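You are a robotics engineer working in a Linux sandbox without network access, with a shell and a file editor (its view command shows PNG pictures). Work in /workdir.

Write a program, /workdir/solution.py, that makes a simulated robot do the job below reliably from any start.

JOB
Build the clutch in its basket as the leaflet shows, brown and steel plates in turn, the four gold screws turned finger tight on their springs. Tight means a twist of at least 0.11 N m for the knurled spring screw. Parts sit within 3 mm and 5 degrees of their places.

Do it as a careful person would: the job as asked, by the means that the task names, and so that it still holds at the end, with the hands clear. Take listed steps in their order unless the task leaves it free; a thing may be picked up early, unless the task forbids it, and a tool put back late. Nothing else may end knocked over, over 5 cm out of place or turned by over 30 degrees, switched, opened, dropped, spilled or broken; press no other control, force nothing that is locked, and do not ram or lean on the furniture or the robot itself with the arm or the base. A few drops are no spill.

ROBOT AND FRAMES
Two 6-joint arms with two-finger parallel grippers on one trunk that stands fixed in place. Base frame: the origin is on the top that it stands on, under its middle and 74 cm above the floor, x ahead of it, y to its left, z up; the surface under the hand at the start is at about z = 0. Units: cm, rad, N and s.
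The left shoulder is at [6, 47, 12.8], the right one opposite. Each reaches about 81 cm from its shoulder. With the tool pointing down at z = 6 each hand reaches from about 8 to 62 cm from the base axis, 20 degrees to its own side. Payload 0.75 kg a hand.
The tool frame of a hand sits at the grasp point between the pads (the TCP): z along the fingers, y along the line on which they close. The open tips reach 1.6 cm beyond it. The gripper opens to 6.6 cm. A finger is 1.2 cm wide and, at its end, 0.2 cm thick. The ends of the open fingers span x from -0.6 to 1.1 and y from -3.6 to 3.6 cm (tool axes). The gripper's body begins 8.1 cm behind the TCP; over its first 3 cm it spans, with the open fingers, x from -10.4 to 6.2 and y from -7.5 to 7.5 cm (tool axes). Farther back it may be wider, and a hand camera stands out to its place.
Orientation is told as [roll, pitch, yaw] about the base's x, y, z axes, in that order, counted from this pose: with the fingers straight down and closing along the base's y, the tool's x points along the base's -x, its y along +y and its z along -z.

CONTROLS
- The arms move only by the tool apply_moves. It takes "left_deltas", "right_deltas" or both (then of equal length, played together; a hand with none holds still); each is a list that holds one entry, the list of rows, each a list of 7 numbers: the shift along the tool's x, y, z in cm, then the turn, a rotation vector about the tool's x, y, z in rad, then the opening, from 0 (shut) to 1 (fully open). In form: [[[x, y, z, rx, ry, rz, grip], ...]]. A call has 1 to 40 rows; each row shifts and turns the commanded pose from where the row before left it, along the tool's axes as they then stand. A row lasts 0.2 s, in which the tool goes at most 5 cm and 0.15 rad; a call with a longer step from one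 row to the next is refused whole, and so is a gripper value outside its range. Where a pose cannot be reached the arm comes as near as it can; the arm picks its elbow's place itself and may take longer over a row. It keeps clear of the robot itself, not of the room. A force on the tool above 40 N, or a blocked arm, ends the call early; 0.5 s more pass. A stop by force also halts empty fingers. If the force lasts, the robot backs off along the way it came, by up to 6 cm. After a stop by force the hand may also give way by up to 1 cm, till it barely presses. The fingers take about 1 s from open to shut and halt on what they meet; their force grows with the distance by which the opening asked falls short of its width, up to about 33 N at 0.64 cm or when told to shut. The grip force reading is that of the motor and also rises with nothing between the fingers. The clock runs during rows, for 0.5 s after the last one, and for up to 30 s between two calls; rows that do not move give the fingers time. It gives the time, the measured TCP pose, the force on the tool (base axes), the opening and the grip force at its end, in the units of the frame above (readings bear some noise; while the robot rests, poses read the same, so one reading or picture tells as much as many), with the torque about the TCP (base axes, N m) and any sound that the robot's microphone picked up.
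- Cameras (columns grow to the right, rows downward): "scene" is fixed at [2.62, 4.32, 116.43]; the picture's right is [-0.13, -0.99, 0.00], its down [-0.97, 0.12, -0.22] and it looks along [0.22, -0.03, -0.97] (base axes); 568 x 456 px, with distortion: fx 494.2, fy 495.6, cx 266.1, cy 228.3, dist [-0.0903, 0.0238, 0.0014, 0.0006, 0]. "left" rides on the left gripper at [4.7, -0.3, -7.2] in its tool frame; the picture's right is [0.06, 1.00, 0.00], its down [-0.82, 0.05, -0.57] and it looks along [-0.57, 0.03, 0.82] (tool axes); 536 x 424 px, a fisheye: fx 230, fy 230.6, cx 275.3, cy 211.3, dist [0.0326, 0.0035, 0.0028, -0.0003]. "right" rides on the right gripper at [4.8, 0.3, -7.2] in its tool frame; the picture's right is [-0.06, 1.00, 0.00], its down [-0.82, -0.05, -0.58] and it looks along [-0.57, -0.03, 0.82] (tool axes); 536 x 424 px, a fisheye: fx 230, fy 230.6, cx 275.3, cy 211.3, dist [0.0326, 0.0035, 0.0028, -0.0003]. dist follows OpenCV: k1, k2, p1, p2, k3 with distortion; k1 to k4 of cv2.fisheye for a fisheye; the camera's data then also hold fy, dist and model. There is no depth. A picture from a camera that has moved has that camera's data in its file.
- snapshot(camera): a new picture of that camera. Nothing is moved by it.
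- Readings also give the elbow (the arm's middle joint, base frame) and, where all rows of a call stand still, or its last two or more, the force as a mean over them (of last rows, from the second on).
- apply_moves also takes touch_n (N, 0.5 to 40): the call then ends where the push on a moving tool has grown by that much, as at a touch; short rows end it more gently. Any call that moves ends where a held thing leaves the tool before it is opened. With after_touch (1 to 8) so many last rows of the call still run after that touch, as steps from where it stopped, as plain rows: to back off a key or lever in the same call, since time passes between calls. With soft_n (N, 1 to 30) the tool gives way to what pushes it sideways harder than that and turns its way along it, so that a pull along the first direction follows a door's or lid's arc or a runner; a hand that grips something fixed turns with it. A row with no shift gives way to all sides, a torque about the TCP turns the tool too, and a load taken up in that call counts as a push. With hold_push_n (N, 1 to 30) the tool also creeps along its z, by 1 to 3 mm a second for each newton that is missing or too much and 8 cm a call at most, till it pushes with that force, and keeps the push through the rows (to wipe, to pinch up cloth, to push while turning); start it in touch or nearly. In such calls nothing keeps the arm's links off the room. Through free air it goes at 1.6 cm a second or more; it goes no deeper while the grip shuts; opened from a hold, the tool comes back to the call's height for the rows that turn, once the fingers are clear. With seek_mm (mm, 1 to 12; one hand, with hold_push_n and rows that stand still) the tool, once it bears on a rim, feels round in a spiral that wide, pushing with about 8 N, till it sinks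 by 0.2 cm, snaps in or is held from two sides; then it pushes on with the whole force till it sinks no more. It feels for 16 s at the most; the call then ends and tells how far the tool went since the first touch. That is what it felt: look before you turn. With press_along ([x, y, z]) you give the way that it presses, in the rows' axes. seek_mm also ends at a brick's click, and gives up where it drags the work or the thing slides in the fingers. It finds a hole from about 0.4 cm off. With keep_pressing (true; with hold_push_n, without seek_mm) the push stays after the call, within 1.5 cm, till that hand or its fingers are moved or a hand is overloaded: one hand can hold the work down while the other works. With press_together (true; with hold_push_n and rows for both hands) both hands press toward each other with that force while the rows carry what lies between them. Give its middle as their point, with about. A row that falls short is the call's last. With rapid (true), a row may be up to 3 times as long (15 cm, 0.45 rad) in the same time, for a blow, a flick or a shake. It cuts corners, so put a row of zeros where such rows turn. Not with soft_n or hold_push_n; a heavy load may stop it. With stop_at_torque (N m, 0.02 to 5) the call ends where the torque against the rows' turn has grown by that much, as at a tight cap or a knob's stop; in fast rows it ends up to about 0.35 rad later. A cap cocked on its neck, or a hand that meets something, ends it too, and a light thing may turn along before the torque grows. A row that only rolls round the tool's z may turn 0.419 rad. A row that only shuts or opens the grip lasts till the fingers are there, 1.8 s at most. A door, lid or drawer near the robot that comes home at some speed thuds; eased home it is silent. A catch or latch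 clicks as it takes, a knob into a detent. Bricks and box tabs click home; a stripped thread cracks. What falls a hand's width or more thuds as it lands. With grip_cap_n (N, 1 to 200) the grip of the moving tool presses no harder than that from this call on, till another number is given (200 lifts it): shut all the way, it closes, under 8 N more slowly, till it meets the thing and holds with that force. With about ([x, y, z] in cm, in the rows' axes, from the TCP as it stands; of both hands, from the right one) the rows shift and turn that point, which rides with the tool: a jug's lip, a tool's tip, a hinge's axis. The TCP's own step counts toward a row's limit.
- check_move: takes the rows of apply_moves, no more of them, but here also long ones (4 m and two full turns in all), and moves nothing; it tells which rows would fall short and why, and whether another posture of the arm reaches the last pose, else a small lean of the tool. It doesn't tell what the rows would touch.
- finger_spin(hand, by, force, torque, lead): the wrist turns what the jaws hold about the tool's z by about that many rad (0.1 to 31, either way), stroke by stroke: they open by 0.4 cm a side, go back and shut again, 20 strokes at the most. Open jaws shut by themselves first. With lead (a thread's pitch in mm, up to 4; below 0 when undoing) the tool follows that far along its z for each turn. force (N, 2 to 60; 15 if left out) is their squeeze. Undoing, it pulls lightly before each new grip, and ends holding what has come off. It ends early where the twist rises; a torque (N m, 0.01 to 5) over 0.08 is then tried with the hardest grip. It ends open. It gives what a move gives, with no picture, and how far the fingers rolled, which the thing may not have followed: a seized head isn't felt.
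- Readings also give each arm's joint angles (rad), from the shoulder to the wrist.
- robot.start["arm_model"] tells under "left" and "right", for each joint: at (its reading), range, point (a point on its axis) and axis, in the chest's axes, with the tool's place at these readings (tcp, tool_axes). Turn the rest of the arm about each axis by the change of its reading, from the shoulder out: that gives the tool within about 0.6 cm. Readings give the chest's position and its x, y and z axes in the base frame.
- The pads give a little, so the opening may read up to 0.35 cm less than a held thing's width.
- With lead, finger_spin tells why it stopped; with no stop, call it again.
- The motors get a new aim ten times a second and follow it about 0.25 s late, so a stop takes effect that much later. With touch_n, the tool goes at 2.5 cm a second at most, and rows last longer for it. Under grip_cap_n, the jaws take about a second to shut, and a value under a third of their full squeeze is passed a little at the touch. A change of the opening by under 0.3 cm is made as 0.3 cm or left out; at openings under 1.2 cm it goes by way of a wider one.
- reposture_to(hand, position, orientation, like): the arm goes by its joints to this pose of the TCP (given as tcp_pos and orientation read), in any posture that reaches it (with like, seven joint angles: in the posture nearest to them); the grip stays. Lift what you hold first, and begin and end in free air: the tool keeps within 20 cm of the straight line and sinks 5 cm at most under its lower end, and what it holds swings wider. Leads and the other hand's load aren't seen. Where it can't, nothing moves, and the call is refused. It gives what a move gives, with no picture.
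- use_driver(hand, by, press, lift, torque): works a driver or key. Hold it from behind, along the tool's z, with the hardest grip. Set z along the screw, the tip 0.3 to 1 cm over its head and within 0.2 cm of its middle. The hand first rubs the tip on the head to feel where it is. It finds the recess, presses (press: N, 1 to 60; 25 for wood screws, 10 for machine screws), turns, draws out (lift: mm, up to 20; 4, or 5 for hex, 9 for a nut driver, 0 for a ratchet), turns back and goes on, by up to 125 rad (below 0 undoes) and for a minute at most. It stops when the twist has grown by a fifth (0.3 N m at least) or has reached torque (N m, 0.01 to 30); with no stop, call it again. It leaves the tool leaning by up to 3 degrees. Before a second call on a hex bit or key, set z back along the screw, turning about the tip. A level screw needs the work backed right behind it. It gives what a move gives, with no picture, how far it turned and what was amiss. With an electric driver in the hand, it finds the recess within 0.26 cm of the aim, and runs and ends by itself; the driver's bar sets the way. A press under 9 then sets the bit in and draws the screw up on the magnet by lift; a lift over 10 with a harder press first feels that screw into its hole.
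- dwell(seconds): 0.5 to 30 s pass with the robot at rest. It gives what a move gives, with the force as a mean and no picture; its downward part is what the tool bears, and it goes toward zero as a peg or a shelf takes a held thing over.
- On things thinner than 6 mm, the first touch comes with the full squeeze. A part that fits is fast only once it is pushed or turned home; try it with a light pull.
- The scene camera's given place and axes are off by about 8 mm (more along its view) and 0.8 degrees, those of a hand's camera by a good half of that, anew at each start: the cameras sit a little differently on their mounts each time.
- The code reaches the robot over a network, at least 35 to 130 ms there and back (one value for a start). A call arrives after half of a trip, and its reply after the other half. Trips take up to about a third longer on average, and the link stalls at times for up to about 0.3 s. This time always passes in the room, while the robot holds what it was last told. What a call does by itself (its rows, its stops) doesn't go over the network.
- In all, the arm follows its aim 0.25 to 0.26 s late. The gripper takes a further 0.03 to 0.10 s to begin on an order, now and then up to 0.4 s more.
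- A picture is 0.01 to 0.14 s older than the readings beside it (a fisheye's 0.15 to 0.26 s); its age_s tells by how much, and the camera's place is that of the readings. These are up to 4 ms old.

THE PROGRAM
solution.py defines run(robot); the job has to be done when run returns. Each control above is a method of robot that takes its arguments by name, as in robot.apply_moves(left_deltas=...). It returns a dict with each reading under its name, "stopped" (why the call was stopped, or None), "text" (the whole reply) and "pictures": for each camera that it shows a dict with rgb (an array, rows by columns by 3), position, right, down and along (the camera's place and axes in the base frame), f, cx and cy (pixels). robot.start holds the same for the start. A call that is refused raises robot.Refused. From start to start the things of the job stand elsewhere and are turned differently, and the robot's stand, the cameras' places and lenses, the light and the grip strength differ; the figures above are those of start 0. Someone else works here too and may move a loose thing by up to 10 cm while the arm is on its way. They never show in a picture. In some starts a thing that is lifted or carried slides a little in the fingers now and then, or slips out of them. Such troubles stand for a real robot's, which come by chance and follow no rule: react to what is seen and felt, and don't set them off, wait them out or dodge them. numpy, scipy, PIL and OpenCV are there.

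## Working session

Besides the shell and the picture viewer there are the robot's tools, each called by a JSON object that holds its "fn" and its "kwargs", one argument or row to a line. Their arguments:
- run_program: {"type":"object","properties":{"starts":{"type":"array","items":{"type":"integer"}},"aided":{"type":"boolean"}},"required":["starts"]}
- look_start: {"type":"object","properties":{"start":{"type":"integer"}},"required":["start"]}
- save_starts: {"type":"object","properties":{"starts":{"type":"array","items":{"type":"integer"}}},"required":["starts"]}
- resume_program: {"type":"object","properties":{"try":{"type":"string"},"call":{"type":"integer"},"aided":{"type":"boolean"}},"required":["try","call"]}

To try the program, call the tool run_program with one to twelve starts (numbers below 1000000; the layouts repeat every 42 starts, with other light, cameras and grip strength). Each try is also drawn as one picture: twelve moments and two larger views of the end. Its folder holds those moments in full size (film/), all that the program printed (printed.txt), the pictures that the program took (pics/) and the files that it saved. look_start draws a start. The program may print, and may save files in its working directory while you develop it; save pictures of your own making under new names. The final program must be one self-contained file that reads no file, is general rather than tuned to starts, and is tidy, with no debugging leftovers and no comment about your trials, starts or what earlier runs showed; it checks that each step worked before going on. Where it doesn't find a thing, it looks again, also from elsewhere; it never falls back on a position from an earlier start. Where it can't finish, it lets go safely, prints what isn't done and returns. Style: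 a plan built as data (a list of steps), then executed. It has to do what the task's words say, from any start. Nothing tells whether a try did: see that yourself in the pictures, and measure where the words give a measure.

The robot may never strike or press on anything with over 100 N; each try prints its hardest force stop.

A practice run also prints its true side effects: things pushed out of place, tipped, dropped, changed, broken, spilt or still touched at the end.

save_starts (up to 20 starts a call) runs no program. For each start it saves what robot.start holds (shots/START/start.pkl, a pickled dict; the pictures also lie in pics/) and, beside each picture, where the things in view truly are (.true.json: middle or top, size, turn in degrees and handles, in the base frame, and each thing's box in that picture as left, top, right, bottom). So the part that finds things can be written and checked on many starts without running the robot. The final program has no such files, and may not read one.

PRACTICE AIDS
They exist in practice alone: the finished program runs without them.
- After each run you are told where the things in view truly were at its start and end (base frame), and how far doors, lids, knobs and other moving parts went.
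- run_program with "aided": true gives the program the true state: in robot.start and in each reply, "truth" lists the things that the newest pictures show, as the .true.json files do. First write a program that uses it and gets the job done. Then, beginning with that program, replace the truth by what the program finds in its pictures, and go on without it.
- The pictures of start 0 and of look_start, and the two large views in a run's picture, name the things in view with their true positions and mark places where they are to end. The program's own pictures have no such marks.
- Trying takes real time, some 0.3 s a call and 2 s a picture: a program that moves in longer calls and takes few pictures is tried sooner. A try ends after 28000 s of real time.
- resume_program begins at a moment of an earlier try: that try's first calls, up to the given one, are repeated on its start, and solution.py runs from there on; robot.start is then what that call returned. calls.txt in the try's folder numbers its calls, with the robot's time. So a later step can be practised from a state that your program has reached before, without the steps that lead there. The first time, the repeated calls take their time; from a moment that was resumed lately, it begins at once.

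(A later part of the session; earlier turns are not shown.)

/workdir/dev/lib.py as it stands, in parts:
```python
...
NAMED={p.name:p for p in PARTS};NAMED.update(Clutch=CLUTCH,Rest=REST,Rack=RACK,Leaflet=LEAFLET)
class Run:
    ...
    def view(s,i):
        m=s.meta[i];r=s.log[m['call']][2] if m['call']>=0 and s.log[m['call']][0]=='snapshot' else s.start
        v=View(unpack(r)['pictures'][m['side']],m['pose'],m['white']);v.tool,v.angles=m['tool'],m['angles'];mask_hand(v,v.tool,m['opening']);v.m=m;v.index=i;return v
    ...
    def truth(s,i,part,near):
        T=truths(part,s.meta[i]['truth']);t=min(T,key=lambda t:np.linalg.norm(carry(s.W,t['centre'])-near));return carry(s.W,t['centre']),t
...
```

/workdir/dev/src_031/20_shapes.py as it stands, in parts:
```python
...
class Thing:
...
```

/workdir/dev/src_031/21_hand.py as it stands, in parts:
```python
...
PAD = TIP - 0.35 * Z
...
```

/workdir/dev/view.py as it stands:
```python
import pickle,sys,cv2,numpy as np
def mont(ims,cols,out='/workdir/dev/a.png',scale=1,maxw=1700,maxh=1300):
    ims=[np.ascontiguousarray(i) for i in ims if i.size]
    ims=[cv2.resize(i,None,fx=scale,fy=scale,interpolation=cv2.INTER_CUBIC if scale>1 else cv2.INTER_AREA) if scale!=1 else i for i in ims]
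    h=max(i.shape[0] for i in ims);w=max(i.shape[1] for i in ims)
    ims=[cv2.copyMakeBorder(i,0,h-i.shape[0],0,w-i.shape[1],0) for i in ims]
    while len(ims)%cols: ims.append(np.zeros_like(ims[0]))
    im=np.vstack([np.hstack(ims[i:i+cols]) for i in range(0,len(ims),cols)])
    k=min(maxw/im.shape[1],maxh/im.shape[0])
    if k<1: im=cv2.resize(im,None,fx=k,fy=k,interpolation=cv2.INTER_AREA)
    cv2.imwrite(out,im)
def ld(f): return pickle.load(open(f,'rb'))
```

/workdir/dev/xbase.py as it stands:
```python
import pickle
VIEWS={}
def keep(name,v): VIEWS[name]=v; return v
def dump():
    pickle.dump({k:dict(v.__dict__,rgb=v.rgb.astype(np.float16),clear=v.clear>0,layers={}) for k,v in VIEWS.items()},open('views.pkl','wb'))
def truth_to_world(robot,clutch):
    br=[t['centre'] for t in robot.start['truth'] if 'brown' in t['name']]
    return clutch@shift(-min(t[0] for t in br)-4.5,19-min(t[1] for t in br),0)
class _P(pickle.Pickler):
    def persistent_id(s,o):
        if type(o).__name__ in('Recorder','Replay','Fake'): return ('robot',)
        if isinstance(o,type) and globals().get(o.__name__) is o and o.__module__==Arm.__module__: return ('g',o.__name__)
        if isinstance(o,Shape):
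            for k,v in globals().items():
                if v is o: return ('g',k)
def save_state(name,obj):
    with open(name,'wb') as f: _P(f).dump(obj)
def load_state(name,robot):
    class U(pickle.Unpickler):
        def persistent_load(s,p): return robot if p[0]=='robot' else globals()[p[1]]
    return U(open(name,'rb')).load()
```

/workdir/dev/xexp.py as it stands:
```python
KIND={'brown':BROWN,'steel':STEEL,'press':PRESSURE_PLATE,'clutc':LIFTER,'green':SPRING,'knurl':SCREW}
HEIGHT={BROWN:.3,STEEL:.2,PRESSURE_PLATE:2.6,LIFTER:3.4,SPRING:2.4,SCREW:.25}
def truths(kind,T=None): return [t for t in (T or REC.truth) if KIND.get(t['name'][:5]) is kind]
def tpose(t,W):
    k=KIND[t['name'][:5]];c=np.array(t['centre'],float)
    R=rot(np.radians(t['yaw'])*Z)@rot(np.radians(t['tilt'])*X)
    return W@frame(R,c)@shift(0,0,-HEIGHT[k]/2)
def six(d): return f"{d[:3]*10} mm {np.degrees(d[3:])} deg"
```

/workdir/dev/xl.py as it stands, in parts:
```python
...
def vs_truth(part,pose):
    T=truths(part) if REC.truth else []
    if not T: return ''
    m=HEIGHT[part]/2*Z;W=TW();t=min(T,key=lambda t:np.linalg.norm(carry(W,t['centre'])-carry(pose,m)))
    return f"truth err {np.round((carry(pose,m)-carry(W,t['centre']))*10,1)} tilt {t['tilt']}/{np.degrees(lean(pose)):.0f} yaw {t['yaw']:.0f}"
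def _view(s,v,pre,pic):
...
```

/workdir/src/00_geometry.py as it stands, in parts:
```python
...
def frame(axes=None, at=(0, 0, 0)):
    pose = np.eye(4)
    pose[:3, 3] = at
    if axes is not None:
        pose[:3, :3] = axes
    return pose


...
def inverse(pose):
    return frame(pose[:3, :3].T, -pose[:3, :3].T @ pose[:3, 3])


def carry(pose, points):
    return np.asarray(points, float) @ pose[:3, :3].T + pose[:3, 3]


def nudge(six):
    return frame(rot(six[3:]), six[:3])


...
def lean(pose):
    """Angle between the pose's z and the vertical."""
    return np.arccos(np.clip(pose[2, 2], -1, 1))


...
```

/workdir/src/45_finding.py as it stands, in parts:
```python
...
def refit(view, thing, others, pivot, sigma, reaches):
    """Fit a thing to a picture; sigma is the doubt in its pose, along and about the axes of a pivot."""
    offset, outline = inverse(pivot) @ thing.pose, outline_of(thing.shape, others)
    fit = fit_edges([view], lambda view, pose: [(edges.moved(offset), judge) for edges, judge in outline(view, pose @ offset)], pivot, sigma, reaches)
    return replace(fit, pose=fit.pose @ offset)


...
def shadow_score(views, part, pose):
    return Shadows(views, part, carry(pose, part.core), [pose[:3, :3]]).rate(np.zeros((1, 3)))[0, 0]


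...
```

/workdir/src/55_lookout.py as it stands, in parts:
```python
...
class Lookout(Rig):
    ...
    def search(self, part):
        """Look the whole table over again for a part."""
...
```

View /workdir/dev/a.png

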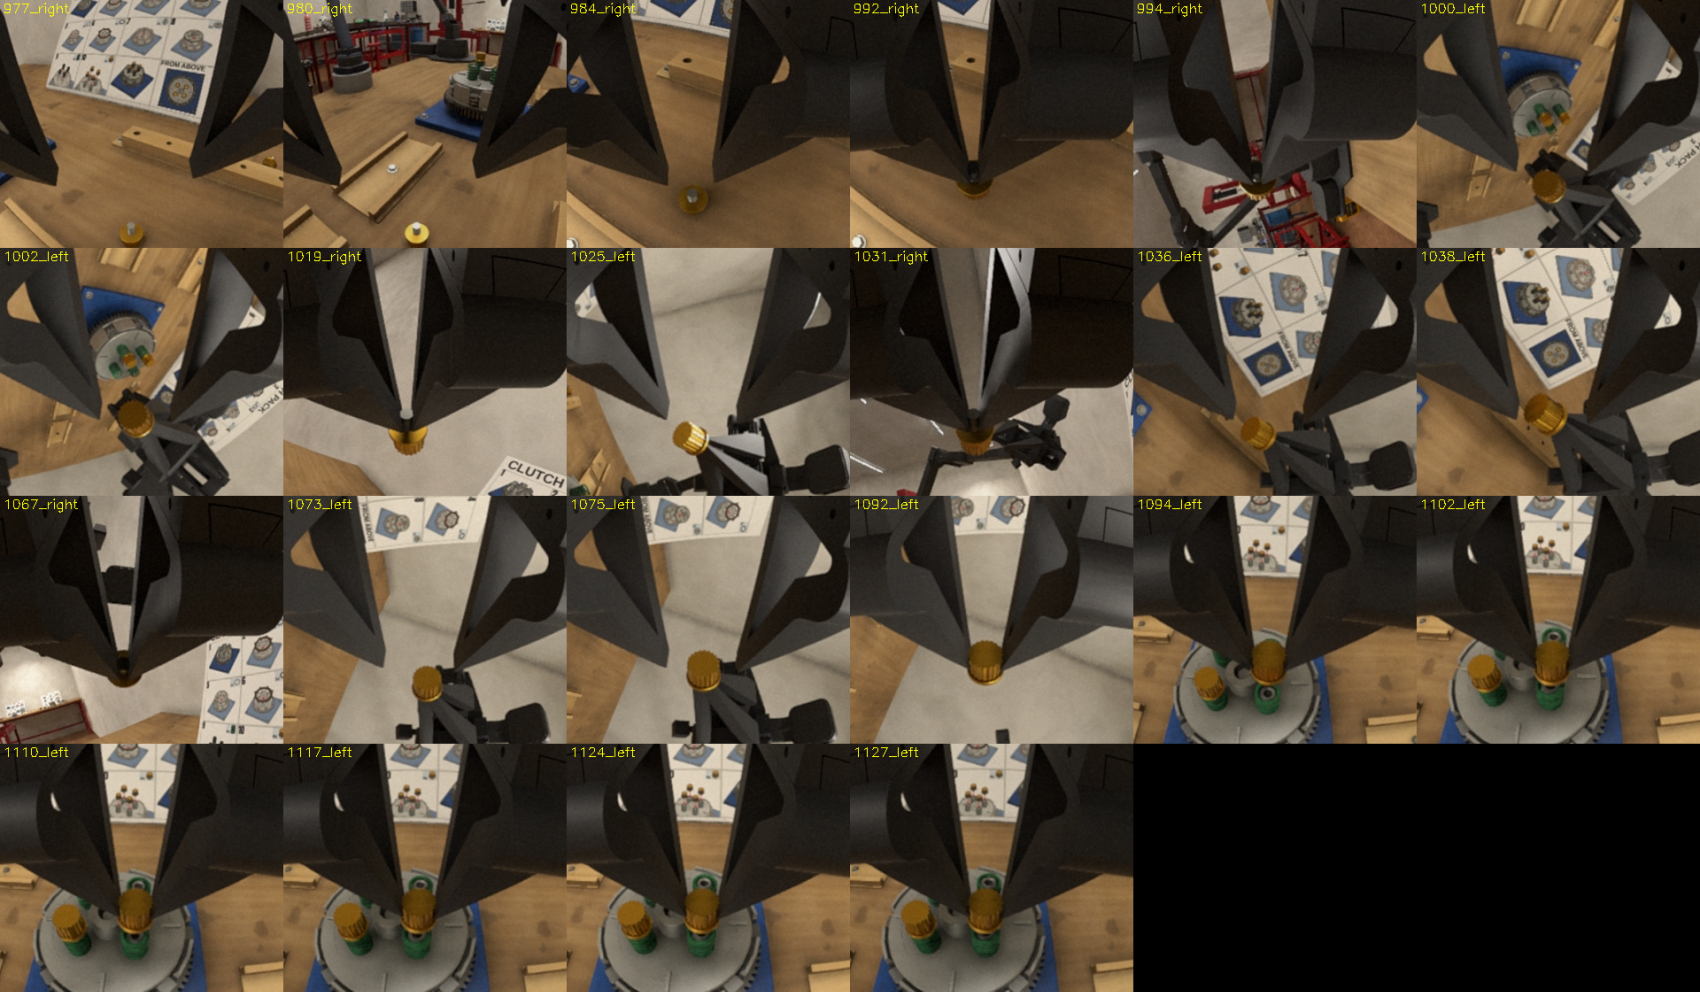

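```bash
cd /workdir/runs; for d in 027_* 030_*; do grep -v -E "anchor" $d/log.txt | grep -A6 "HAND OVER" | grep -E "HAND|spot|grasp|TROUBLE|hold" | sed -E 's/\[[0-9]+ (v[0-9]+)\]/\1/; s/ mm\|[^)]*\)/)/; s/truth err//; s/yaw.*//; s/\[9\] max//' | tr '\n' ' ' | sed 's/v[0-9]* HAND OVER at/\n'$d'/g' | sed -E 's/ +/ /g; s/v[0-9]+ (hold|spot|grasp)/|\1/g' ; done | cut -c1-420 | head -50
```

```text
027_start10 [ 20. -10. 24.] axis [0.7 0.7 0. ] |hold (-0.0 -0.1 -0.7) w 0.39 0.71 n90 [ 0.5 -0.5 -0.4] tilt 94/92 |spot (-0.0 -0.9 1.8) 0.89 n62 [1.2 2.2 1.1] tilt 94/93 |spot (0.1 0.3 -0.6) 0.81 n63 [1. 1.6 0.9] tilt 94/93 |grasp left w 1.43 of 1.62 miss (-0.6 0.6 0.0) |hold (0.7 -0.2 -2.2) w 1.43 0.91 n55 [ 0.7 -0.2 2.3] tilt 94/93 
027_start10 [40. 0. 17.] axis [0. 1. 0.] |hold (0.5 0.1 -1.2) w 0.39 0.89 n53 [1.5 0.8 0. ] tilt 91/90 |spot (0.5 -2.4 -1.0) 0.84 n63 [ 0.5 -0.2 0.7] tilt 91/89 |spot (-0.2 -0.7 -0.2) 0.75 n63 [ 0.1 -0.4 0.1] tilt 91/89 |grasp left w 1.43 of 1.62 miss (0.5 0.6 -0.7) |hold (1.0 0.2 0.1) w 1.43 0.89 n55 [ 0.4 -0.3 -1.6] tilt 91/90 
027_start10 [ 40. -10. 24.] axis [0. 1. 0.] |hold (0.2 -0.3 -1.0) w 0.39 0.74 n63 [ 0.8 0.2 -0.6] tilt 93/93 |spot (1.4 -1.2 0.6) 0.89 n62 [0.7 0.8 0.7] tilt 93/93 |spot (0.2 -0.4 -0.4) 0.84 n62 [0.2 0.5 0.9] tilt 93/93 |grasp left w 1.46 of 1.62 miss (-0.2 0.6 0.0) |hold (0.2 -0.2 -1.0) w 1.46 0.93 n56 [ 0. -0.6 1.2] tilt 94/93 
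027_start10 [40. 10. 17.] axis [0. 1. 0.] |hold (-0.6 -0.1 0.7) w 0.39 0.87 n57 [0.8 1. 0.2] tilt 91/91 |spot (0.1 -1.6 1.0) 0.82 n62 [-0.1 2.1 1.7] tilt 91/91 |spot (0.2 0.1 -0.6) 0.86 n63 [0.1 1.5 1.6] tilt 91/91 |grasp left w 1.46 of 1.62 miss (0.8 -1.0 -0.7) |hold (1.3 -0.3 -1.4) w 1.46 0.91 n57 [ 1.6 -0.9 0. ] tilt 91/90 
027_start19 [40. 0. 17.] axis [0.2 0.5 0.8] |hold (-0.2 -0.1 0.6) w 0.39 0.82 n71 [0.4 0.1 0.3] tilt 34/33 |spot (0.7 -1.4 2.1) 0.85 n72 [0.4 1.2 1.4] tilt 34/34 |spot (-0.0 0.3 -0.5) 0.79 n72 [0.5 0.9 0.9] tilt 34/34 |grasp left w 1.47 of 1.62 miss (0.6 -0.9 -0.2) |hold (0.9 0.0 -0.3) w 1.47 0.90 n68 [-1.2 -1. 2.8] tilt 34/34 
027_start19 [40. 0. 17.] axis [0. 0.9 0.5] |hold (0.8 -0.0 0.7) w 0.36 0.73 n104 [ 0.8 -1.1 1.2] tilt 63/58 |spot (1.3 2.0 0.0) 0.70 n66 [ 1.1 -0.1 -0.6] tilt 63/59 |spot (0.0 -0.6 0.5) 0.59 n68 [0.1 0. 0.2] tilt 63/60 |grasp left w 1.47 of 1.62 miss (0.2 -1.1 0.1) |hold (0.2 0.1 -0.4) w 1.47 0.90 n61 [ 1.2 -0.6 1.5] tilt 63/62 
027_start19 [40. 10. 17.] axis [-0.4 0.9 0. ] |hold (-0.3 -0.1 -0.1) w 0.39 0.74 n57 [0.4 0.2 2.2] tilt 87/89 |spot (-0.6 -0.8 0.1) 0.84 n69 [1.3 0.7 2. ] tilt 87/88 |spot (0.1 -0.8 -0.3) 0.81 n73 [1.8 0.6 1.4] tilt 87/87 |grasp left w 1.41 of 1.62 miss (1.5 0.3 -0.5) |hold (-0.0 0.0 -0.3) w 1.41 0.86 n68 [ 1.8 -0.7 -0.6] tilt 87/87 
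027_start19 [30. 10. 17.] axis [-0.4 -0.4 0.8] |hold (0.2 -0.0 -0.1) w 0.39 0.67 n48 [-0.1 -1.1 2.1] tilt 33/32 |spot (0.1 -0.2 0.7) 0.81 n63 [-1.5 -1.2 2.7] tilt 33/32 |spot (-0.5 0.1 -0.7) 0.86 n63 [-1.8 -1.1 2.3] tilt 33/33 |grasp right w 1.44 of 1.62 miss (4.4 -1.2 1.5) |hold (0.6 0.0 -1.0) w 1.44 0.91 n55 [-1.2 -0.4 1.8] tilt 33/33 
027_start29 [ 40. -10. 17.] axis [0. 1. 0.] |hold (-0.3 -0.2 0.6) w 0.35 0.68 n58 [ 1.2 -0.2 0.8] tilt 93/91 |spot (-2.1 -1.2 0.5) 0.92 n62 [-0. 1.3 0.7] tilt 93/92 |spot (-0.5 -0.2 -0.7) 0.97 n62 [-0.1 0.5 0.2] tilt 93/92 |grasp left w 1.42 of 1.62 miss (2.5 -0.8 0.4) |hold (0.5 0.0 -1.3) w 1.42 0.89 n54 [ 0.5 0.3 -2.6] tilt 93/91 
027_start29 [20. 10. 24.] axis [-0.7 0.7 0. ] |hold (-0.1 -0.1 0.1) w 0.38 0.77 n57 [-0.6 1.5 0.6] tilt 89/91 |spot (-1.7 -0.6 0.5) 0.82 n62 [-2.5 1.4 2.3] tilt 89/90 |spot (0.5 0.1 -1.2) 0.82 n62 [-1.5 0.7 1.9] tilt 89/90 |grasp left w 1.46 of 1.62 miss (0.1 0.4 -0.1) |hold (0.4 0.0 -1.6) w 1.46 0.91 n55 [-0.4 0.4 0.2] tilt 89/90 
027_start29 [ 40. -10. 17.] axis [0. 0.5 0.8] |hold (-2.8 0.5 -3.5) w 0.34 [162] max 0.78 n90 [ 0.8 -2. 2.1] tilt 29/22 |spot (-0.2 3.4 -0.4) 0.68 n63 [0.6 1. 0.5] tilt 29/23 |spot (-0.1 0.7 1.2) 0.75 n67 [0.5 1.2 1.3] tilt 29/26 |grasp left w 1.46 of 1.62 miss (-1.7 0.2 -0.1) |hold (-0.0 -0.0 -0.4) w 1.46 0.84 n60 [0.8 0.6 0.1] tilt 29/28 
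027_start29 [ 40. -10. 17.] axis [0. 1. 0.] |hold (-0.3 0.2 0.2) w 0.37 0.77 n57 [1.7 2.2 1.2] tilt 91/91 |spot (1.8 -2.7 -0.8) 0.86 n66 [0.9 0.3 0.5] tilt 91/91 |spot (0.4 -0.7 -0.2) 0.85 n67 [ 0.5 0.2 -0.2] tilt 91/89 |grasp left w 1.44 of 1.62 miss (0.9 0.2 -0.0) |hold (1.1 -0.1 -0.3) w 1.44 0.79 n62 [0.3 0.2 2.9] tilt 91/91 
027_start30 [30. 10. 17.] axis [0.7 0.7 0. ] |hold (0.7 -0.1 -2.7) w 0.68 [162] max 0.76 n37 [0.6 0.8 0.6] tilt 79/77 |spot (-1.2 -0.5 1.1) 0.87 n84 [1.5 1.2 1.6] tilt 79/79 |spot (-0.0 -0.3 -0.4) 0.86 n84 [1.4 0.8 1.5] tilt 79/79 |grasp left w 1.06 of 1.16 miss (-0.2 0.3 -0.1) |hold (0.8 -0.0 -0.3) w 1.06 0.86 n86 [1.2 1.1 1.6] tilt 79/79 
027_start30 [20. 10. 24.] axis [-0.7 0.7 0. ] |hold (0.9 0.4 -1.2) w 0.38 0.61 n66 [-0.5 1.9 0.3] tilt 90/88 |spot (2.5 -3.4 0.4) 0.83 n63 [-2.1 0.8 0.7] tilt 90/89 |spot (0.4 -0.0 -0.6) 0.94 n63 [-0.8 0.4 1. ] tilt 90/90 |grasp left w 1.44 of 1.62 miss (0.8 -0.3 0.1) |hold (-0.8 -0.1 -0.3) w 1.44 0.82 n55 [-0.8 -0.3 0.9] tilt 90/91 
027_start30 [20. 10. 24.] axis [-0.7 0.7 0. ] |hold (-0.1 -0.3 0.0) w 0.38 0.73 n58 [-1. 2.8 0.7] tilt 91/90 |spot (1.4 -0.6 -0.7) 0.92 n63 [-1.4 0.3 1.2] tilt 91/90 |spot (-0.4 -0.0 -0.5) 0.90 n63 [-0.8 0.2 0.9] tilt 91/91 |grasp left w 1.46 of 1.62 miss (0.7 0.0 0.0) |hold (0.1 -0.1 -0.5) w 1.46 0.90 n56 [-0.4 -0.1 0.7] tilt 91/91 
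027_start30 [20. 10. 24.] axis [-0.7 0.7 0. ] |hold (-0.6 -0.1 1.6) w 0.4 0.66 n49 [ 2. -0.5 1.8] tilt 92/89 |spot (2.9 -0.9 4.2) 0.52 n63 [-3. -0.4 0.9] tilt 92/89 |spot (-0.5 0.4 -0.0) 0.48 n62 [-2.7 -0.1 1.3] tilt 92/88 |grasp left w 1.52 of 1.62 miss (0.0 -0.5 0.6) |hold (1.6 -0.1 -2.3) w 1.52 0.86 n58 [-0.6 0.1 -1.7] tilt 90/87 
027_start30 [20. 10. 24.] axis [-0.7 0.7 0. ] |hold (0.2 -0.2 -0.9) w 0.38 0.69 n47 [-0.3 0.8 1.7] tilt 92/90 |spot (0.4 -0.9 0.2) 0.83 n66 [-0.7 -0.4 0.8] tilt 92/90 |spot (0.1 0.6 0.2) 0.90 n67 [-0.9 -0.4 1.4] tilt 92/91 |grasp left w 1.46 of 1.62 miss (0.7 0.3 0.1) |hold (0.5 -0.0 -0.2) w 1.46 0.81 n62 [ 0.2 -0.4 1.9] tilt 91/92 
027_start35 [ 30. -10. 17.] axis [ 0.7 -0.7 0. ] |hold (0.1 0.2 0.1) w 0.38 0.69 n45 [ 1.4 -2.9 -0.8] tilt 91/91 |spot (2.1 1.7 -2.9) 0.92 n63 [ 0.9 -0.4 1. ] tilt 91/91 |spot (0.0 0.1 -0.2) 0.95 n63 [ 0.8 -0.2 1.1] tilt 91/90 |grasp right w 1.43 of 1.62 miss (-0.3 -0.1 -0.1) |hold (-0.6 -0.2 -0.9) w 1.43 0.83 n54 [ 1.1 0.4 -0.2] tilt 91/92 
027_start35 [ 30. -10. 17.] axis [-0.4 0.4 0.8] |hold (0.3 -0.1 -0.6) w 0.36 0.73 n123 [ 0.9 -0.5 0.9] tilt 37/34 |spot (1.2 1.0 0.3) 0.89 n62 [-0.7 0.6 1.4] tilt 37/36 |spot (0.2 0.2 -0.1) 0.81 n62 [-0.9 0.6 1.2] tilt 37/38 |grasp left w 1.43 of 1.62 miss (-1.3 -0.3 -1.3) |hold (1.0 0.0 -1.0) w 1.43 0.89 n54 [ 0.4 -0.3 -1.8] tilt 37/40 
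027_start35 [40. 10. 24.] axis [-0.4 0.9 0. ] |hold (0.2 0.0 -0.7) w 0.38 0.78 n60 [-0.4 3.3 -0. ] tilt 91/91 |spot (-0.4 0.3 -1.0) 0.78 n63 [0.2 1.5 1.6] tilt 91/91 |spot (-1.3 -1.0 -2.3) 0.87 n62 [ 0.3 -1.1 1.4] tilt 91/91 |grasp left w 1.45 of 1.62 miss (0.4 -0.7 0.1) |hold (1.2 0.0 -0.5) w 1.45 0.78 n55 [-0.2 -1.6 2. ] tilt 91/91 
027_start35 [30. 10. 17.] axis [0.6 0.6 0.5] |hold (0.1 -0.0 -0.3) w 1.45 0.87 n104 [0. 0.5 1.2] tilt 61/61 |spot (0.8 -0.7 2.2) 0.65 n63 [0.6 1. 2. ] tilt 60/61 |spot (0.4 -1.0 0.8) 0.54 n63 [0.3 1.1 2.8] tilt 60/61 |grasp left w 1.45 of 1.62 miss (0.3 -0.4 0.9) |hold (-1.2 0.1 -2.2) w 1.45 0.60 n56 [1.3 0.5 2.6] tilt 61/61 
027_start6 [ 40. -10. 17.] axis [-0.4 0.4 0.8] |hold (0.1 -0.2 -0.1) w 0.4 0.71 n64 [ 0.6 -0.1 0.7] tilt 32/32 |spot (0.3 0.1 1.3) 0.89 n62 [-1.1 0.3 1.7] tilt 32/33 |spot (-0.1 0.1 -0.6) 0.90 n62 [-0.8 1. 2.3] tilt 32/33 |grasp left w 1.43 of 1.62 miss (-3.5 0.2 -3.4) |hold (0.5 0.0 -1.6) w 1.43 0.80 n59 [-0. -1.1 -0.7] tilt 32/32 
027_start6 [20. 10. 24.] axis [-0.7 0.7 0. ] |hold (1.0 -0.5 -1.8) w 0.38 0.82 n66 [-0.7 2.6 1. ] tilt 91/93 |spot (1.1 -0.2 -0.9) 0.77 n62 [0.1 0.3 1.6] tilt 91/92 |spot (-0.2 -0.0 -0.5) 0.74 n62 [0.5 0. 1.5] tilt 91/93 |grasp left w 1.45 of 1.62 miss (-0.8 0.2 0.1) |hold (0.4 0.0 -0.3) w 1.45 0.91 n55 [ 0.4 -0.4 -0.4] tilt 91/94 
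027_start6 [ 30. -10. 17.] axis [-0.7 0.7 0. ] |hold (0.7 0.1 -0.5) w 0.4 0.71 n66 [1.1 0.5 0.7] tilt 90/90 |spot (1.4 -1.4 -0.5) 0.82 n62 [0.5 0.2 1. ] tilt 90/90 |spot (-0.2 -0.1 -0.9) 0.85 n62 [ 1.1 -0.5 -0.2] tilt 90/89 |grasp left w 1.45 of 1.62 miss (0.6 0.3 1.3) |hold (0.1 -0.0 -1.2) w 1.45 0.85 n55 [ 0.7 0.4 -1.5] tilt 90/88 
027_start6 [30. 10. 17.] axis [-0.2 -0.5 0.8] |hold (-0.0 0.4 0.3) w 0.38 0.85 n66 [ 2. -0.2 1.1] tilt 36/32 |spot (0.8 2.3 -0.3) 0.66 n62 [-0.4 -0.1 1.2] tilt 36/34 |spot (-0.5 1.5 1.3) 0.74 n62 [-1.8 -1.6 1.5] tilt 36/36 |grasp right w 1.45 of 1.62 miss (0.6 0.2 0.5) |hold (0.7 0.1 -2.3) w 1.45 0.83 n58 [-0.5 0.1 2.4] tilt 36/36 
030_start13 [ 40. -10. 17.] axis [0. 1. 0.] |hold (0.8 -0.1 -0.8) w 0.38 [162] max 0.93 n59 [ 4.1 2. -2.7] tilt 91/102 |spot (6.8 -4.3 3.7) 0.61 n62 [0.7 7.8 5.1] tilt 91/102 |spot (-0.3 -0.5 -2.3) 0.57 n63 [-0.2 5.6 5.2] tilt 91/102 |grasp left w 1.44 of 1.62 miss (-0.8 -0.5 0.5) |hold (2.6 -0.1 -5.8) w 1.44 [162] max 0.83 n54 [-1.5 0.9 0.7] tilt 92/90 
030_start13 [ 40. -10. 17.] axis [0. 1. 0.] |hold (0.2 -0.2 -0.7) w 0.38 0.72 n57 [2.6 3. 0.5] tilt 92/90 |spot (1.5 -2.5 -2.9) 0.92 n62 [0.1 0.2 2. ] tilt 92/91 |spot (-0.3 0.1 -0.7) 0.89 n62 [0.2 0.4 0.7] tilt 92/91 |grasp left w 1.47 of 1.62 miss (-0.9 -0.3 0.5) |hold (-0.1 -0.1 -1.3) w 1.47 0.87 n56 [-0.7 -0.9 0.7] tilt 92/92 
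030_start13 [40. 10. 17.] axis [0. 1. 0.] |hold (-0.1 -0.1 -0.8) w 0.38 0.83 n41 [-0.2 4.1 5.6] tilt 118/91 |spot (9.1 -0.5 -7.5) 0.57 n68 [ 0.2 -4.6 -3.4] tilt 118/91 |spot (0.6 0.2 0.7) 0.53 n66 [ 0.1 -3.9 -4. ] tilt 118/90 v187 TROUBLE the fingers missed the screw in ['pass_on', 'g', 'hand_over', 'g', 'grasp'] 0.53 n66 
030_start13 [20. 10. 17.] axis [-0.7 0.7 0. ] |hold (0.0 -0.0 0.8) w 0.38 0.93 n41 [-2.5 2.3 6.5] tilt 117/90 v189 TROUBLE the screw is not where it was in ['pass_on', 'g', 'hand_over', 'g', 'spot'] 0.38 n65 
030_start13 [40. 10. 17.] axis [0. 1. 0.] |hold (0.2 -0.4 -0.0) w 0.38 0.83 n41 [3.8 3.4 5.2] tilt 108/89 |spot (8.8 -2.3 -6.4) 0.59 n68 [-1.7 -4. -2.8] tilt 108/89 |spot (0.9 -1.1 -1.1) 0.50 n66 [-1.5 -5.1 -4.2] tilt 108/88 v192 TROUBLE the fingers missed the screw in ['pass_on', 'g', 'hand_over', 'g', 'grasp'] 0.50 n66 
030_start13 [ 40. -10. 17.] axis [0. 1. 0.] |hold (-0.6 0.5 -0.1) w 0.38 0.71 n41 [0.6 2. 7. ] tilt 108/83 |spot (6.0 0.6 -3.0) 0.66 n62 [-0. 0.7 0.6] tilt 108/83 |spot (0.0 0.2 -0.3) 0.73 n63 [-0.3 0.4 0.6] tilt 108/83 |grasp left w 1.44 of 1.62 miss (1.1 -0.0 0.3) |hold (1.2 0.1 -1.0) w 1.44 [162] max 0.91 n55 [-1.4 -1.1 -0.7] tilt 108/108 
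030_start13 [ 40. -10. 17.] axis [0. 1. 0.] |hold (-0.6 -0.0 0.0) w 0.38 0.73 n60 [1.8 1.1 1.8] tilt 90/90 |spot (2.2 -1.7 -0.7) 0.87 n68 [0.5 0.4 1.1] tilt 90/90 |spot (0.2 -0.4 -0.4) 0.82 n66 [0.3 0. 1.7] tilt 90/90 |grasp left w 1.44 of 1.62 miss (1.1 0.1 -0.2) |hold (0.5 -0.1 -0.3) w 1.44 0.82 n60 [-0.1 -1.1 -2.8] tilt 90/90 
030_start16 [40. 10. 17.] axis [ 0.3 -0.8 0.5] |hold (-0.1 -0.1 0.1) w 0.38 0.75 n127 [ 0.3 -0.7 1.8] tilt 68/61 |spot (-1.5 -0.9 -3.3) 0.76 n68 [-0.8 0. 0.7] tilt 68/63 |spot (-0.6 -0.5 -0.3) 0.70 n67 [-0.8 -0.1 0.9] tilt 68/64 |grasp right w 1.46 of 1.62 miss (-2.2 -0.1 -0.4) |hold (0.8 0.1 -1.1) w 1.46 0.76 n66 [-0.1 0. 0.4] tilt 67/65 
030_start16 [20. 10. 24.] axis [-0.7 0.7 0. ] |hold (-0.8 -0.5 1.1) w 0.36 0.72 n60 [-0.1 0.9 0.9] tilt 91/90 |spot (-0.2 -0.0 0.4) 0.84 n62 [0.5 0.1 0.7] tilt 91/91 |spot (0.1 -0.4 0.1) 0.89 n62 [0.2 0.1 1.1] tilt 91/91 |grasp left w 1.44 of 1.62 miss (0.3 -0.3 -0.3) |hold (1.0 0.0 -0.9) w 1.44 0.91 n54 [ 0.3 -1. 1. ] tilt 91/91 
030_start16 [ 20. -10. 24.] axis [-0.7 -0.7 0. ] |hold (-1.0 0.2 1.5) w 0.38 0.75 n62 [-0.2 -0.3 1.2] tilt 91/91 |spot (-3.0 0.6 -0.7) 0.92 n63 [-1.1 0.5 1.2] tilt 91/91 |spot (-0.4 -1.3 -0.4) 0.95 n63 [ 0.1 -0.1 0.8] tilt 91/91 |grasp right w 1.46 of 1.62 miss (0.3 -0.3 0.6) |hold (0.6 0.1 -0.7) w 1.46 0.88 n57 [ 0.5 -0.6 0.2] tilt 91/92 
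030_start16 [ 40. -10. 17.] axis [0. 0.9 0.5] |hold (-0.3 0.4 1.1) w 0.36 [162] max 0.72 n106 [-0.1 -1.3 2.5] tilt 57/57 |spot (-0.5 -0.5 1.3) 0.84 n62 [ 0. -0.8 1.6] tilt 57/58 |spot (-0.1 -0.0 0.5) 0.81 n63 [-0.9 -0.4 1.8] tilt 57/58 |grasp left w 1.44 of 1.62 miss (-0.1 0.8 0.6) |hold (0.7 -0.0 -1.0) w 1.44 0.85 n55 [ 0.8 -0.7 2.5] tilt 57/58 
030_start18 [40. 10. 17.] axis [ 0. -0.9 0.5] |hold (1.3 -0.2 -0.8) w 0.38 [162] max 0.71 n102 [-0.5 -2. -0.3] tilt 51/51 |spot (-0.6 3.1 -0.2) 0.89 n62 [-0.2 0. 1. ] tilt 51/51 |spot (-0.1 0.6 0.1) 0.74 n62 [-0.3 0.4 1.5] tilt 51/52 |grasp right w 1.47 of 1.62 miss (1.3 -0.6 1.3) |hold (0.5 0.0 -1.3) w 1.47 0.88 n56 [0.4 0.3 2.5] tilt 52/52 
030_start18 [ 40. -10. 17.] axis [0. 0.9 0.5] |hold (-0.2 0.1 -0.3) w 0.4 0.74 n102 [ 0.3 -0.2 0.5] tilt 61/64 |spot (0.5 -0.6 -1.4) 0.84 n63 [-0.2 -0.2 1.4] tilt 61/62 |spot (-0.5 -1.0 -0.9) 0.77 n66 [ 0.2 -0.6 0.1] tilt 61/61 |grasp left w 1.45 of 1.62 miss (-0.8 0.4 -0.1) |hold (0.2 -0.0 -1.0) w 1.45 0.72 n58 [ 1.6 -0.9 -2. ] tilt 61/59 
030_start18 [ 40. -10. 17.] axis [0. 1. 0.] |hold (0.1 0.0 -0.3) w 0.4 0.78 n55 [0.6 1.1 1.5] tilt 90/91 |spot (0.0 1.2 -1.2) 0.82 n68 [-0.3 -1.1 0.3] tilt 90/91 |spot (0.1 -0.6 1.0) 0.78 n69 [-0.3 -0.1 0.9] tilt 90/91 |grasp left w 1.45 of 1.62 miss (-1.0 -0.4 0.5) |hold (0.4 -0.1 -1.0) w 1.45 0.85 n68 [ 0.1 0.1 -0. ] tilt 90/90 
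030_start18 [ 40. -10. 17.] axis [0. 1. 0.] |hold (0.4 0.1 -0.6) w 0.4 0.86 n58 [1.4 2.5 0.5] tilt 90/91 |spot (0.5 -0.3 -2.0) 0.79 n67 [ 0.2 -0.6 -0. ] tilt 90/90 |spot (0.1 0.2 -0.2) 0.81 n69 [ 0.1 -0.7 0.1] tilt 90/90 |grasp left w 1.45 of 1.62 miss (-0.9 -0.1 -0.5) |hold (0.7 -0.1 0.6) w 1.45 0.83 n70 [ 0.1 -0.9 0.6] tilt 90/90 
030_start3 [ 40. -10. 17.] axis [-0.2 0.5 0.8] |hold (0.5 0.1 -0.6) w 0.4 0.70 n67 [ 1.1 -0.5 1. ] tilt 38/35 |spot (-1.6 -1.7 2.7) 0.79 n63 [-0.6 1. 2.2] tilt 38/37 |spot (0.1 0.1 0.2) 0.89 n63 [-0.5 1.3 1.4] tilt 38/39 |grasp left w 1.44 of 1.62 miss (-3.1 -0.8 -2.1) |hold (2.3 -0.0 -0.6) w 1.44 0.88 n57 [-1. -1.9 -1.3] tilt 39/38 
030_start3 [40. 10. 17.] axis [0. 1. 0.] |hold (-0.1 -0.0 -0.4) w 0.4 0.82 n63 [1.8 2.4 0.9] tilt 91/91 |spot (1.1 -2.6 -1.0) 0.79 n62 [0.2 1.4 1.9] tilt 91/91 |spot (-0.4 -0.6 -1.3) 0.87 n62 [0. 0.1 1.2] tilt 91/91 |grasp left w 1.44 of 1.62 miss (-1.3 -0.6 0.5) |hold (1.6 -0.1 -1.9) w 1.44 0.93 n54 [0.2 0.2 1.1] tilt 91/90 
030_start3 [40. 10. 17.] axis [0. 1. 0.] |hold (-0.3 0.0 0.2) w 0.4 0.82 n65 [1.3 1.6 0.2] tilt 91/91 |spot (0.6 -2.1 -0.1) 0.90 n62 [0.3 1.5 2.1] tilt 91/91 |spot (-0.7 -0.8 -1.1) 0.87 n63 [0.3 0.4 1.1] tilt 91/91 |grasp left w 1.44 of 1.62 miss (-0.8 -0.1 1.1) |hold (1.1 -0.1 -1.3) w 1.44 0.87 n55 [-0.2 0.1 1.2] tilt 91/92 
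030_start3 [40. 10. 17.] axis [0. 1. 0.] |hold (-0.1 0.1 -0.6) w 0.4 0.81 n60 [1.4 3. 0.7] tilt 91/93 |spot (2.2 -0.0 -1.2) 0.79 n62 [-0.2 0.9 2.3] tilt 91/92 |spot (-0.1 -0.6 -0.2) 0.89 n63 [-0.6 0.6 1.8] tilt 91/91 |grasp left w 1.44 of 1.62 miss (0.7 0.4 -0.3) |hold (0.7 -0.2 -1.3) w 1.44 0.85 n55 [ 1.2 -1.7 -0.3] tilt 91/90 
030_start8 [40. 10. 17.] axis [0. 1. 0.] |hold (0.2 -0.0 -0.3) w 0.38 0.78 n50 [1.6 3.2 1.5] tilt 106/91 |spot (0.8 -3.6 -1.1) 0.56 n63 [-0.3 3. 0.9] tilt 106/91 |spot (-0.1 -1.3 -2.3) 0.71 n63 [-0.2 0.7 -0.4] tilt 106/90 |grasp left w 1.47 of 1.62 miss (0.8 -0.9 -1.0) |hold (1.6 -0.0 -0.9) w 1.47 0.72 n58 [ 0.8 0.8 -2.8] tilt 99/98 
030_start8 [20. 10. 24.] axis [-0.7 0.7 0. ] |hold (-0.5 -0.1 -0.1) w 0.38 0.79 n46 [-1.1 3.7 2.6] tilt 99/95 |spot (1.6 -1.9 -1.4) 0.78 n63 [-0.8 -0.6 0.9] tilt 98/96 |spot (-0.4 -0.3 -0.6) 0.67 n63 [-0. -0.6 0.6] tilt 98/98 |grasp left w 1.47 of 1.62 miss (-0.5 0.6 -0.2) |hold (0.8 -0.3 -0.6) w 1.47 0.84 n57 [0.6 0.2 0.5] tilt 98/97 
030_start8 [20. 10. 24.] axis [-0.7 0.7 0. ] |hold (-0.0 -0.1 0.5) w 0.38 0.74 n58 [1.2 0.3 0.9] tilt 90/91 |spot (0.9 0.8 1.8) 0.76 n63 [-0.7 1. 1.7] tilt 90/91 |spot (-0.3 -0.2 0.2) 0.79 n63 [-0.7 1.3 1.6] tilt 90/90 |grasp left w 1.44 of 1.62 miss (0.1 0.3 0.2) |hold (0.9 -0.1 -1.5) w 1.44 0.89 n55 [0. 0.1 0.2] tilt 90/89 
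030_start8 [20. 10. 24.] axis [-0.7 0.7 0. ] |hold (0.2 0.0 -0.4) w 0.38 0.79 n63 [0.1 2.3 0.4] tilt 91/91 |spot (0.6 -0.2 -1.1) 0.88 n66 [0.4 0.1 1.3] tilt 91/92 |spot (0.1 -0.6 -0.6) 0.79 n67 [-0.2 -0.4 0.7] tilt 91/92 |grasp left w 1.44 of 1.62 miss (0.2 0.0 1.0) |hold (-0.2 -0.1 -0.2) w 1.44 0.89 n60 [-0.2 0.2 -1.2] tilt 91/92 
```

```bash
cd /workdir/dev; cat > t22.py <<'E'
from lib import *
import re
for d in sys.argv[1:]:
  R=Run(d);L=open(R.dir+'/log.txt').read().split('\n')
  for l in L:
    if 'HAND OVER' not in l: continue
    i=int(re.search(r' v(\d+)\]',l).group(1))+1
    if i+1>=len(R.meta) or R.meta[i+1]['side']==R.meta[i]['side']: continue
    g=R.meta[i];v=R.view(i+1);name,p0,_,_=v.m['fits'][0];part=NAMED[name]
    pad=g['tool']@frame(at=PAD);res=[]
    for sw in .13*np.arange(-5,6):
        guess=Thing(part,pad@nudge([0,0,0,0,sw,0])@inverse(pad)@p0)
        f=max((refit(v,guess,[],pad,[.3,.3,.3,.02,.05,.02],r) for r in((8,5,3,2,1.5),(4,3,2,1.5))),key=lambda f:f.support)
        res.append((f.support,shadow_score([v],part,f.pose),np.degrees(lean(f.pose)),sw))
    t=R.truth(i+1,part,carry(p0,part.core))[1]
    b=max(res,key=lambda r:r[0]+.5*r[1]-.15*abs(r[3]))
    print(d,i,name,'true',t['tilt'],'prior %.0f'%np.degrees(lean(p0)),'best %.0f sw %.2f'%(b[2],b[3]),' '.join('%2.0f/%2.0f'%(100*r[0],100*r[1]) for r in res),flush=True)
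E
(python t22.py 030_start13 030_start8 030_start16 027_start30 027_start6 > /tmp/a.txt 2>&1 & python t22.py 030_start18 027_start19 027_start29 027_start35 027_start10 >/tmp/b.txt 2>&1; wait); cat /tmp/a.txt /tmp/b.txt
```

```text
030_start13 154 screw true 91 prior 102 best 94 sw 0.13 39/ 3 46/11 41/ 5 34/ 5 25/15 44/75 92/88 90/88 87/89 52/80 48/68
030_start13 172 screw true 92 prior 90 best 92 sw 0.00 41/ 5 31/ 9 33/25 35/42 95/92 95/92 92/91 65/82 47/73 46/70 41/64
030_start13 185 screw true 118 prior 91 best 118 sw 0.39 42/-4 30/26 50/34 50/40 46/41 54/80 64/79 73/82 78/82 78/82 78/81
030_start13 188 screw true 117 prior 90 best 119 sw 0.52 30/-12 47/-6 32/-0 41/ 5 43/ 1 42/10 49/12 38/38 46/68 74/81 73/82
030_start13 190 screw true 108 prior 89 best 108 sw 0.39 27/-5 32/10 35/24 38/22 43/27 43/69 58/84 71/85 89/81 88/80 85/80
030_start13 193 screw true 108 prior 83 best 108 sw 0.39 45/ 5 41/16 31/47 59/49 55/45 67/88 75/90 65/91 81/92 81/92 80/92
030_start13 232 screw true 90 prior 90 best 90 sw 0.00 31/13 28/10 26/31 50/75 85/88 87/88 81/90 72/90 46/78 41/74 32/45
030_start8 196 screw true 106 prior 91 best 106 sw 0.39 32/ 5 32/11 34/29 37/61 60/78 62/87 78/90 81/91 85/91 83/92 41/28
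030_start8 210 screw true 98 prior 95 best 98 sw 0.00 43/10 40/12 36/52 49/76 56/83 87/84 78/86 79/87 58/80 55/78 46/35
030_start8 226 screw true 90 prior 91 best 91 sw 0.00 42/ 9 41/19 53/68 44/86 81/85 87/86 83/85 81/84 70/85 47/74 41/16
030_start8 241 screw true 91 prior 91 best 92 sw 0.00 40/ 6 40/ 3 45/65 53/69 85/82 88/81 86/81 70/84 48/73 40/57 35/16
030_start16 170 screw true 68 prior 61 best 66 sw 0.00 28/33 43/86 72/91 88/94 90/93 89/92 51/82 35/70 29/19 35/ 8 29/10
030_start16 185 screw true 91 prior 90 best 91 sw 0.00 41/36 36/60 53/89 83/88 83/89 83/89 84/88 61/86 53/67 44/68 29/12
030_start16 202 screw true 91 prior 91 best 91 sw 0.00 39/ 8 37/18 40/79 86/85 95/83 95/84 94/84 63/82 35/56 46/67 29/15
030_start16 215 screw true 57 prior 57 best 60 sw -0.13 33/38 38/74 40/77 83/91 85/93 82/93 78/92 47/83 40/76 27/25 31/ 7
027_start30 93 lifter true 79 prior 77 best 79 sw 0.00 47/27 51/49 44/44 47/51 87/52 89/52 89/52 75/55 46/44 35/35 39/29
027_start30 167 screw true 90 prior 88 best 88 sw 0.00 59/11 59/19 53/17 46/31 50/70 76/88 77/86 76/87 62/84 63/75 65/87
027_start30 182 screw true 91 prior 90 best 90 sw 0.00 54/ 7 49/ 0 49/17 87/88 94/87 92/87 94/86 68/84 54/69 51/62 29/23
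027_start30 196 screw true 92 prior 89 best 91 sw 0.00 40/24 37/43 43/66 43/68 48/77 94/87 94/87 94/88 92/88 80/88 50/82
027_start30 216 screw true 92 prior 90 best 90 sw 0.00 37/13 35/50 35/70 51/77 83/76 86/76 85/75 52/82 49/72 42/41 39/27
027_start6 168 screw true 32 prior 32 best 33 sw 0.00 27/25 43/28 55/66 63/64 89/95 87/95 89/94 61/92 53/88 39/81 26/38
027_start6 197 screw true 91 prior 93 best 92 sw 0.00 29/22 39/49 48/81 63/82 73/78 85/81 79/80 81/81 63/82 38/59 32/43
027_start6 211 screw true 90 prior 90 best 89 sw 0.13 30/12 32/ 7 40/62 81/88 84/87 84/86 87/87 45/73 45/71 39/67 41/61
027_start6 229 screw true 36 prior 32 best 39 sw 0.13 40/29 55/75 60/78 94/89 94/89 92/89 95/92 64/88 33/62 32/47 26/40
030_start18 144 screw true 51 prior 51 best 52 sw 0.00 25/ 5 30/ 6 39/69 63/89 94/92 95/92 87/91 68/83 49/77 48/78 36/49
030_start18 159 screw true 61 prior 64 best 61 sw -0.13 46/35 38/38 36/45 59/88 86/89 82/90 82/90 53/81 48/71 50/68 37/ 6
030_start18 177 screw true 90 prior 91 best 90 sw 0.00 29/31 39/56 52/72 61/89 79/88 84/88 78/88 75/88 46/78 33/37 27/31
030_start18 191 screw true 90 prior 91 best 90 sw 0.00 23/13 25/19 42/79 81/92 81/93 81/92 79/92 52/75 51/72 39/43 34/23
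027_start19 174 screw true 34 prior 33 best 34 sw 0.00 47/36 42/44 44/39 41/47 83/88 85/88 86/88 75/83 65/83 43/55 40/54
027_start19 188 screw true 63 prior 58 best 60 sw 0.00 27/21 23/14 63/89 69/91 66/92 70/90 65/90 46/47 40/54 33/16 34/15
027_start19 203 screw true 87 prior 89 best 87 sw 0.00 54/51 47/58 76/84 79/83 81/84 86/83 84/84 60/85 47/57 41/52 44/48
027_start19 218 screw true 33 prior 32 best 37 sw 0.13 48/32 48/62 67/86 70/91 84/92 81/93 90/92 69/67 48/70 41/27 32/16
027_start29 147 screw true 93 prior 91 best 93 sw 0.00 38/14 39/79 69/91 90/92 94/92 95/92 60/90 39/54 40/53 34/10 32/21
027_start29 161 screw true 89 prior 91 best 90 sw 0.00 32/19 41/25 49/81 84/88 81/86 87/87 84/86 79/89 44/74 45/42 45/ 5
027_start29 180 screw true 29 prior 22 best 29 sw 0.00 32/28 60/65 58/72 86/93 86/92 89/92 64/93 30/41 25/27 38/13 32/-22
027_start29 197 screw true 91 prior 91 best 91 sw 0.00 40/13 32/ 4 32/30 60/87 88/89 86/90 87/89 79/90 47/81 41/78 24/19
027_start35 148 screw true 91 prior 91 best 90 sw -0.13 48/62 48/66 53/71 84/86 95/89 92/89 92/89 39/57 38/ 4 36/ 4 39/-1
027_start35 162 screw true 37 prior 34 best 40 sw -0.13 19/18 48/85 55/78 71/93 90/93 87/92 89/92 62/86 33/28 36/22 38/ 6
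027_start35 175 screw true 91 prior 91 best 91 sw 0.00 29/11 51/69 52/85 67/88 76/87 79/86 73/85 54/82 52/76 26/10 31/ 6
027_start35 190 screw true 60 prior 61 best 62 sw 0.00 41/52 37/53 38/57 43/59 67/60 67/60 65/61 63/61 48/52 36/36 33/38
027_start10 157 screw true 94 prior 92 best 93 sw 0.00 43/36 49/44 45/72 90/84 89/84 90/86 84/86 62/71 45/68 32/28 33/15
027_start10 171 screw true 91 prior 90 best 91 sw -0.13 39/ 7 28/ 1 52/67 52/81 94/90 90/90 90/89 81/86 53/75 46/67 46/18
027_start10 189 screw true 93 prior 93 best 93 sw 0.00 35/13 40/ 9 29/23 84/84 85/84 89/83 77/80 78/81 55/74 48/69 44/17
027_start10 213 screw true 91 prior 91 best 91 sw -0.13 39/35 58/71 55/72 52/81 87/84 84/84 81/85 75/84 45/78 46/21 29/19
```

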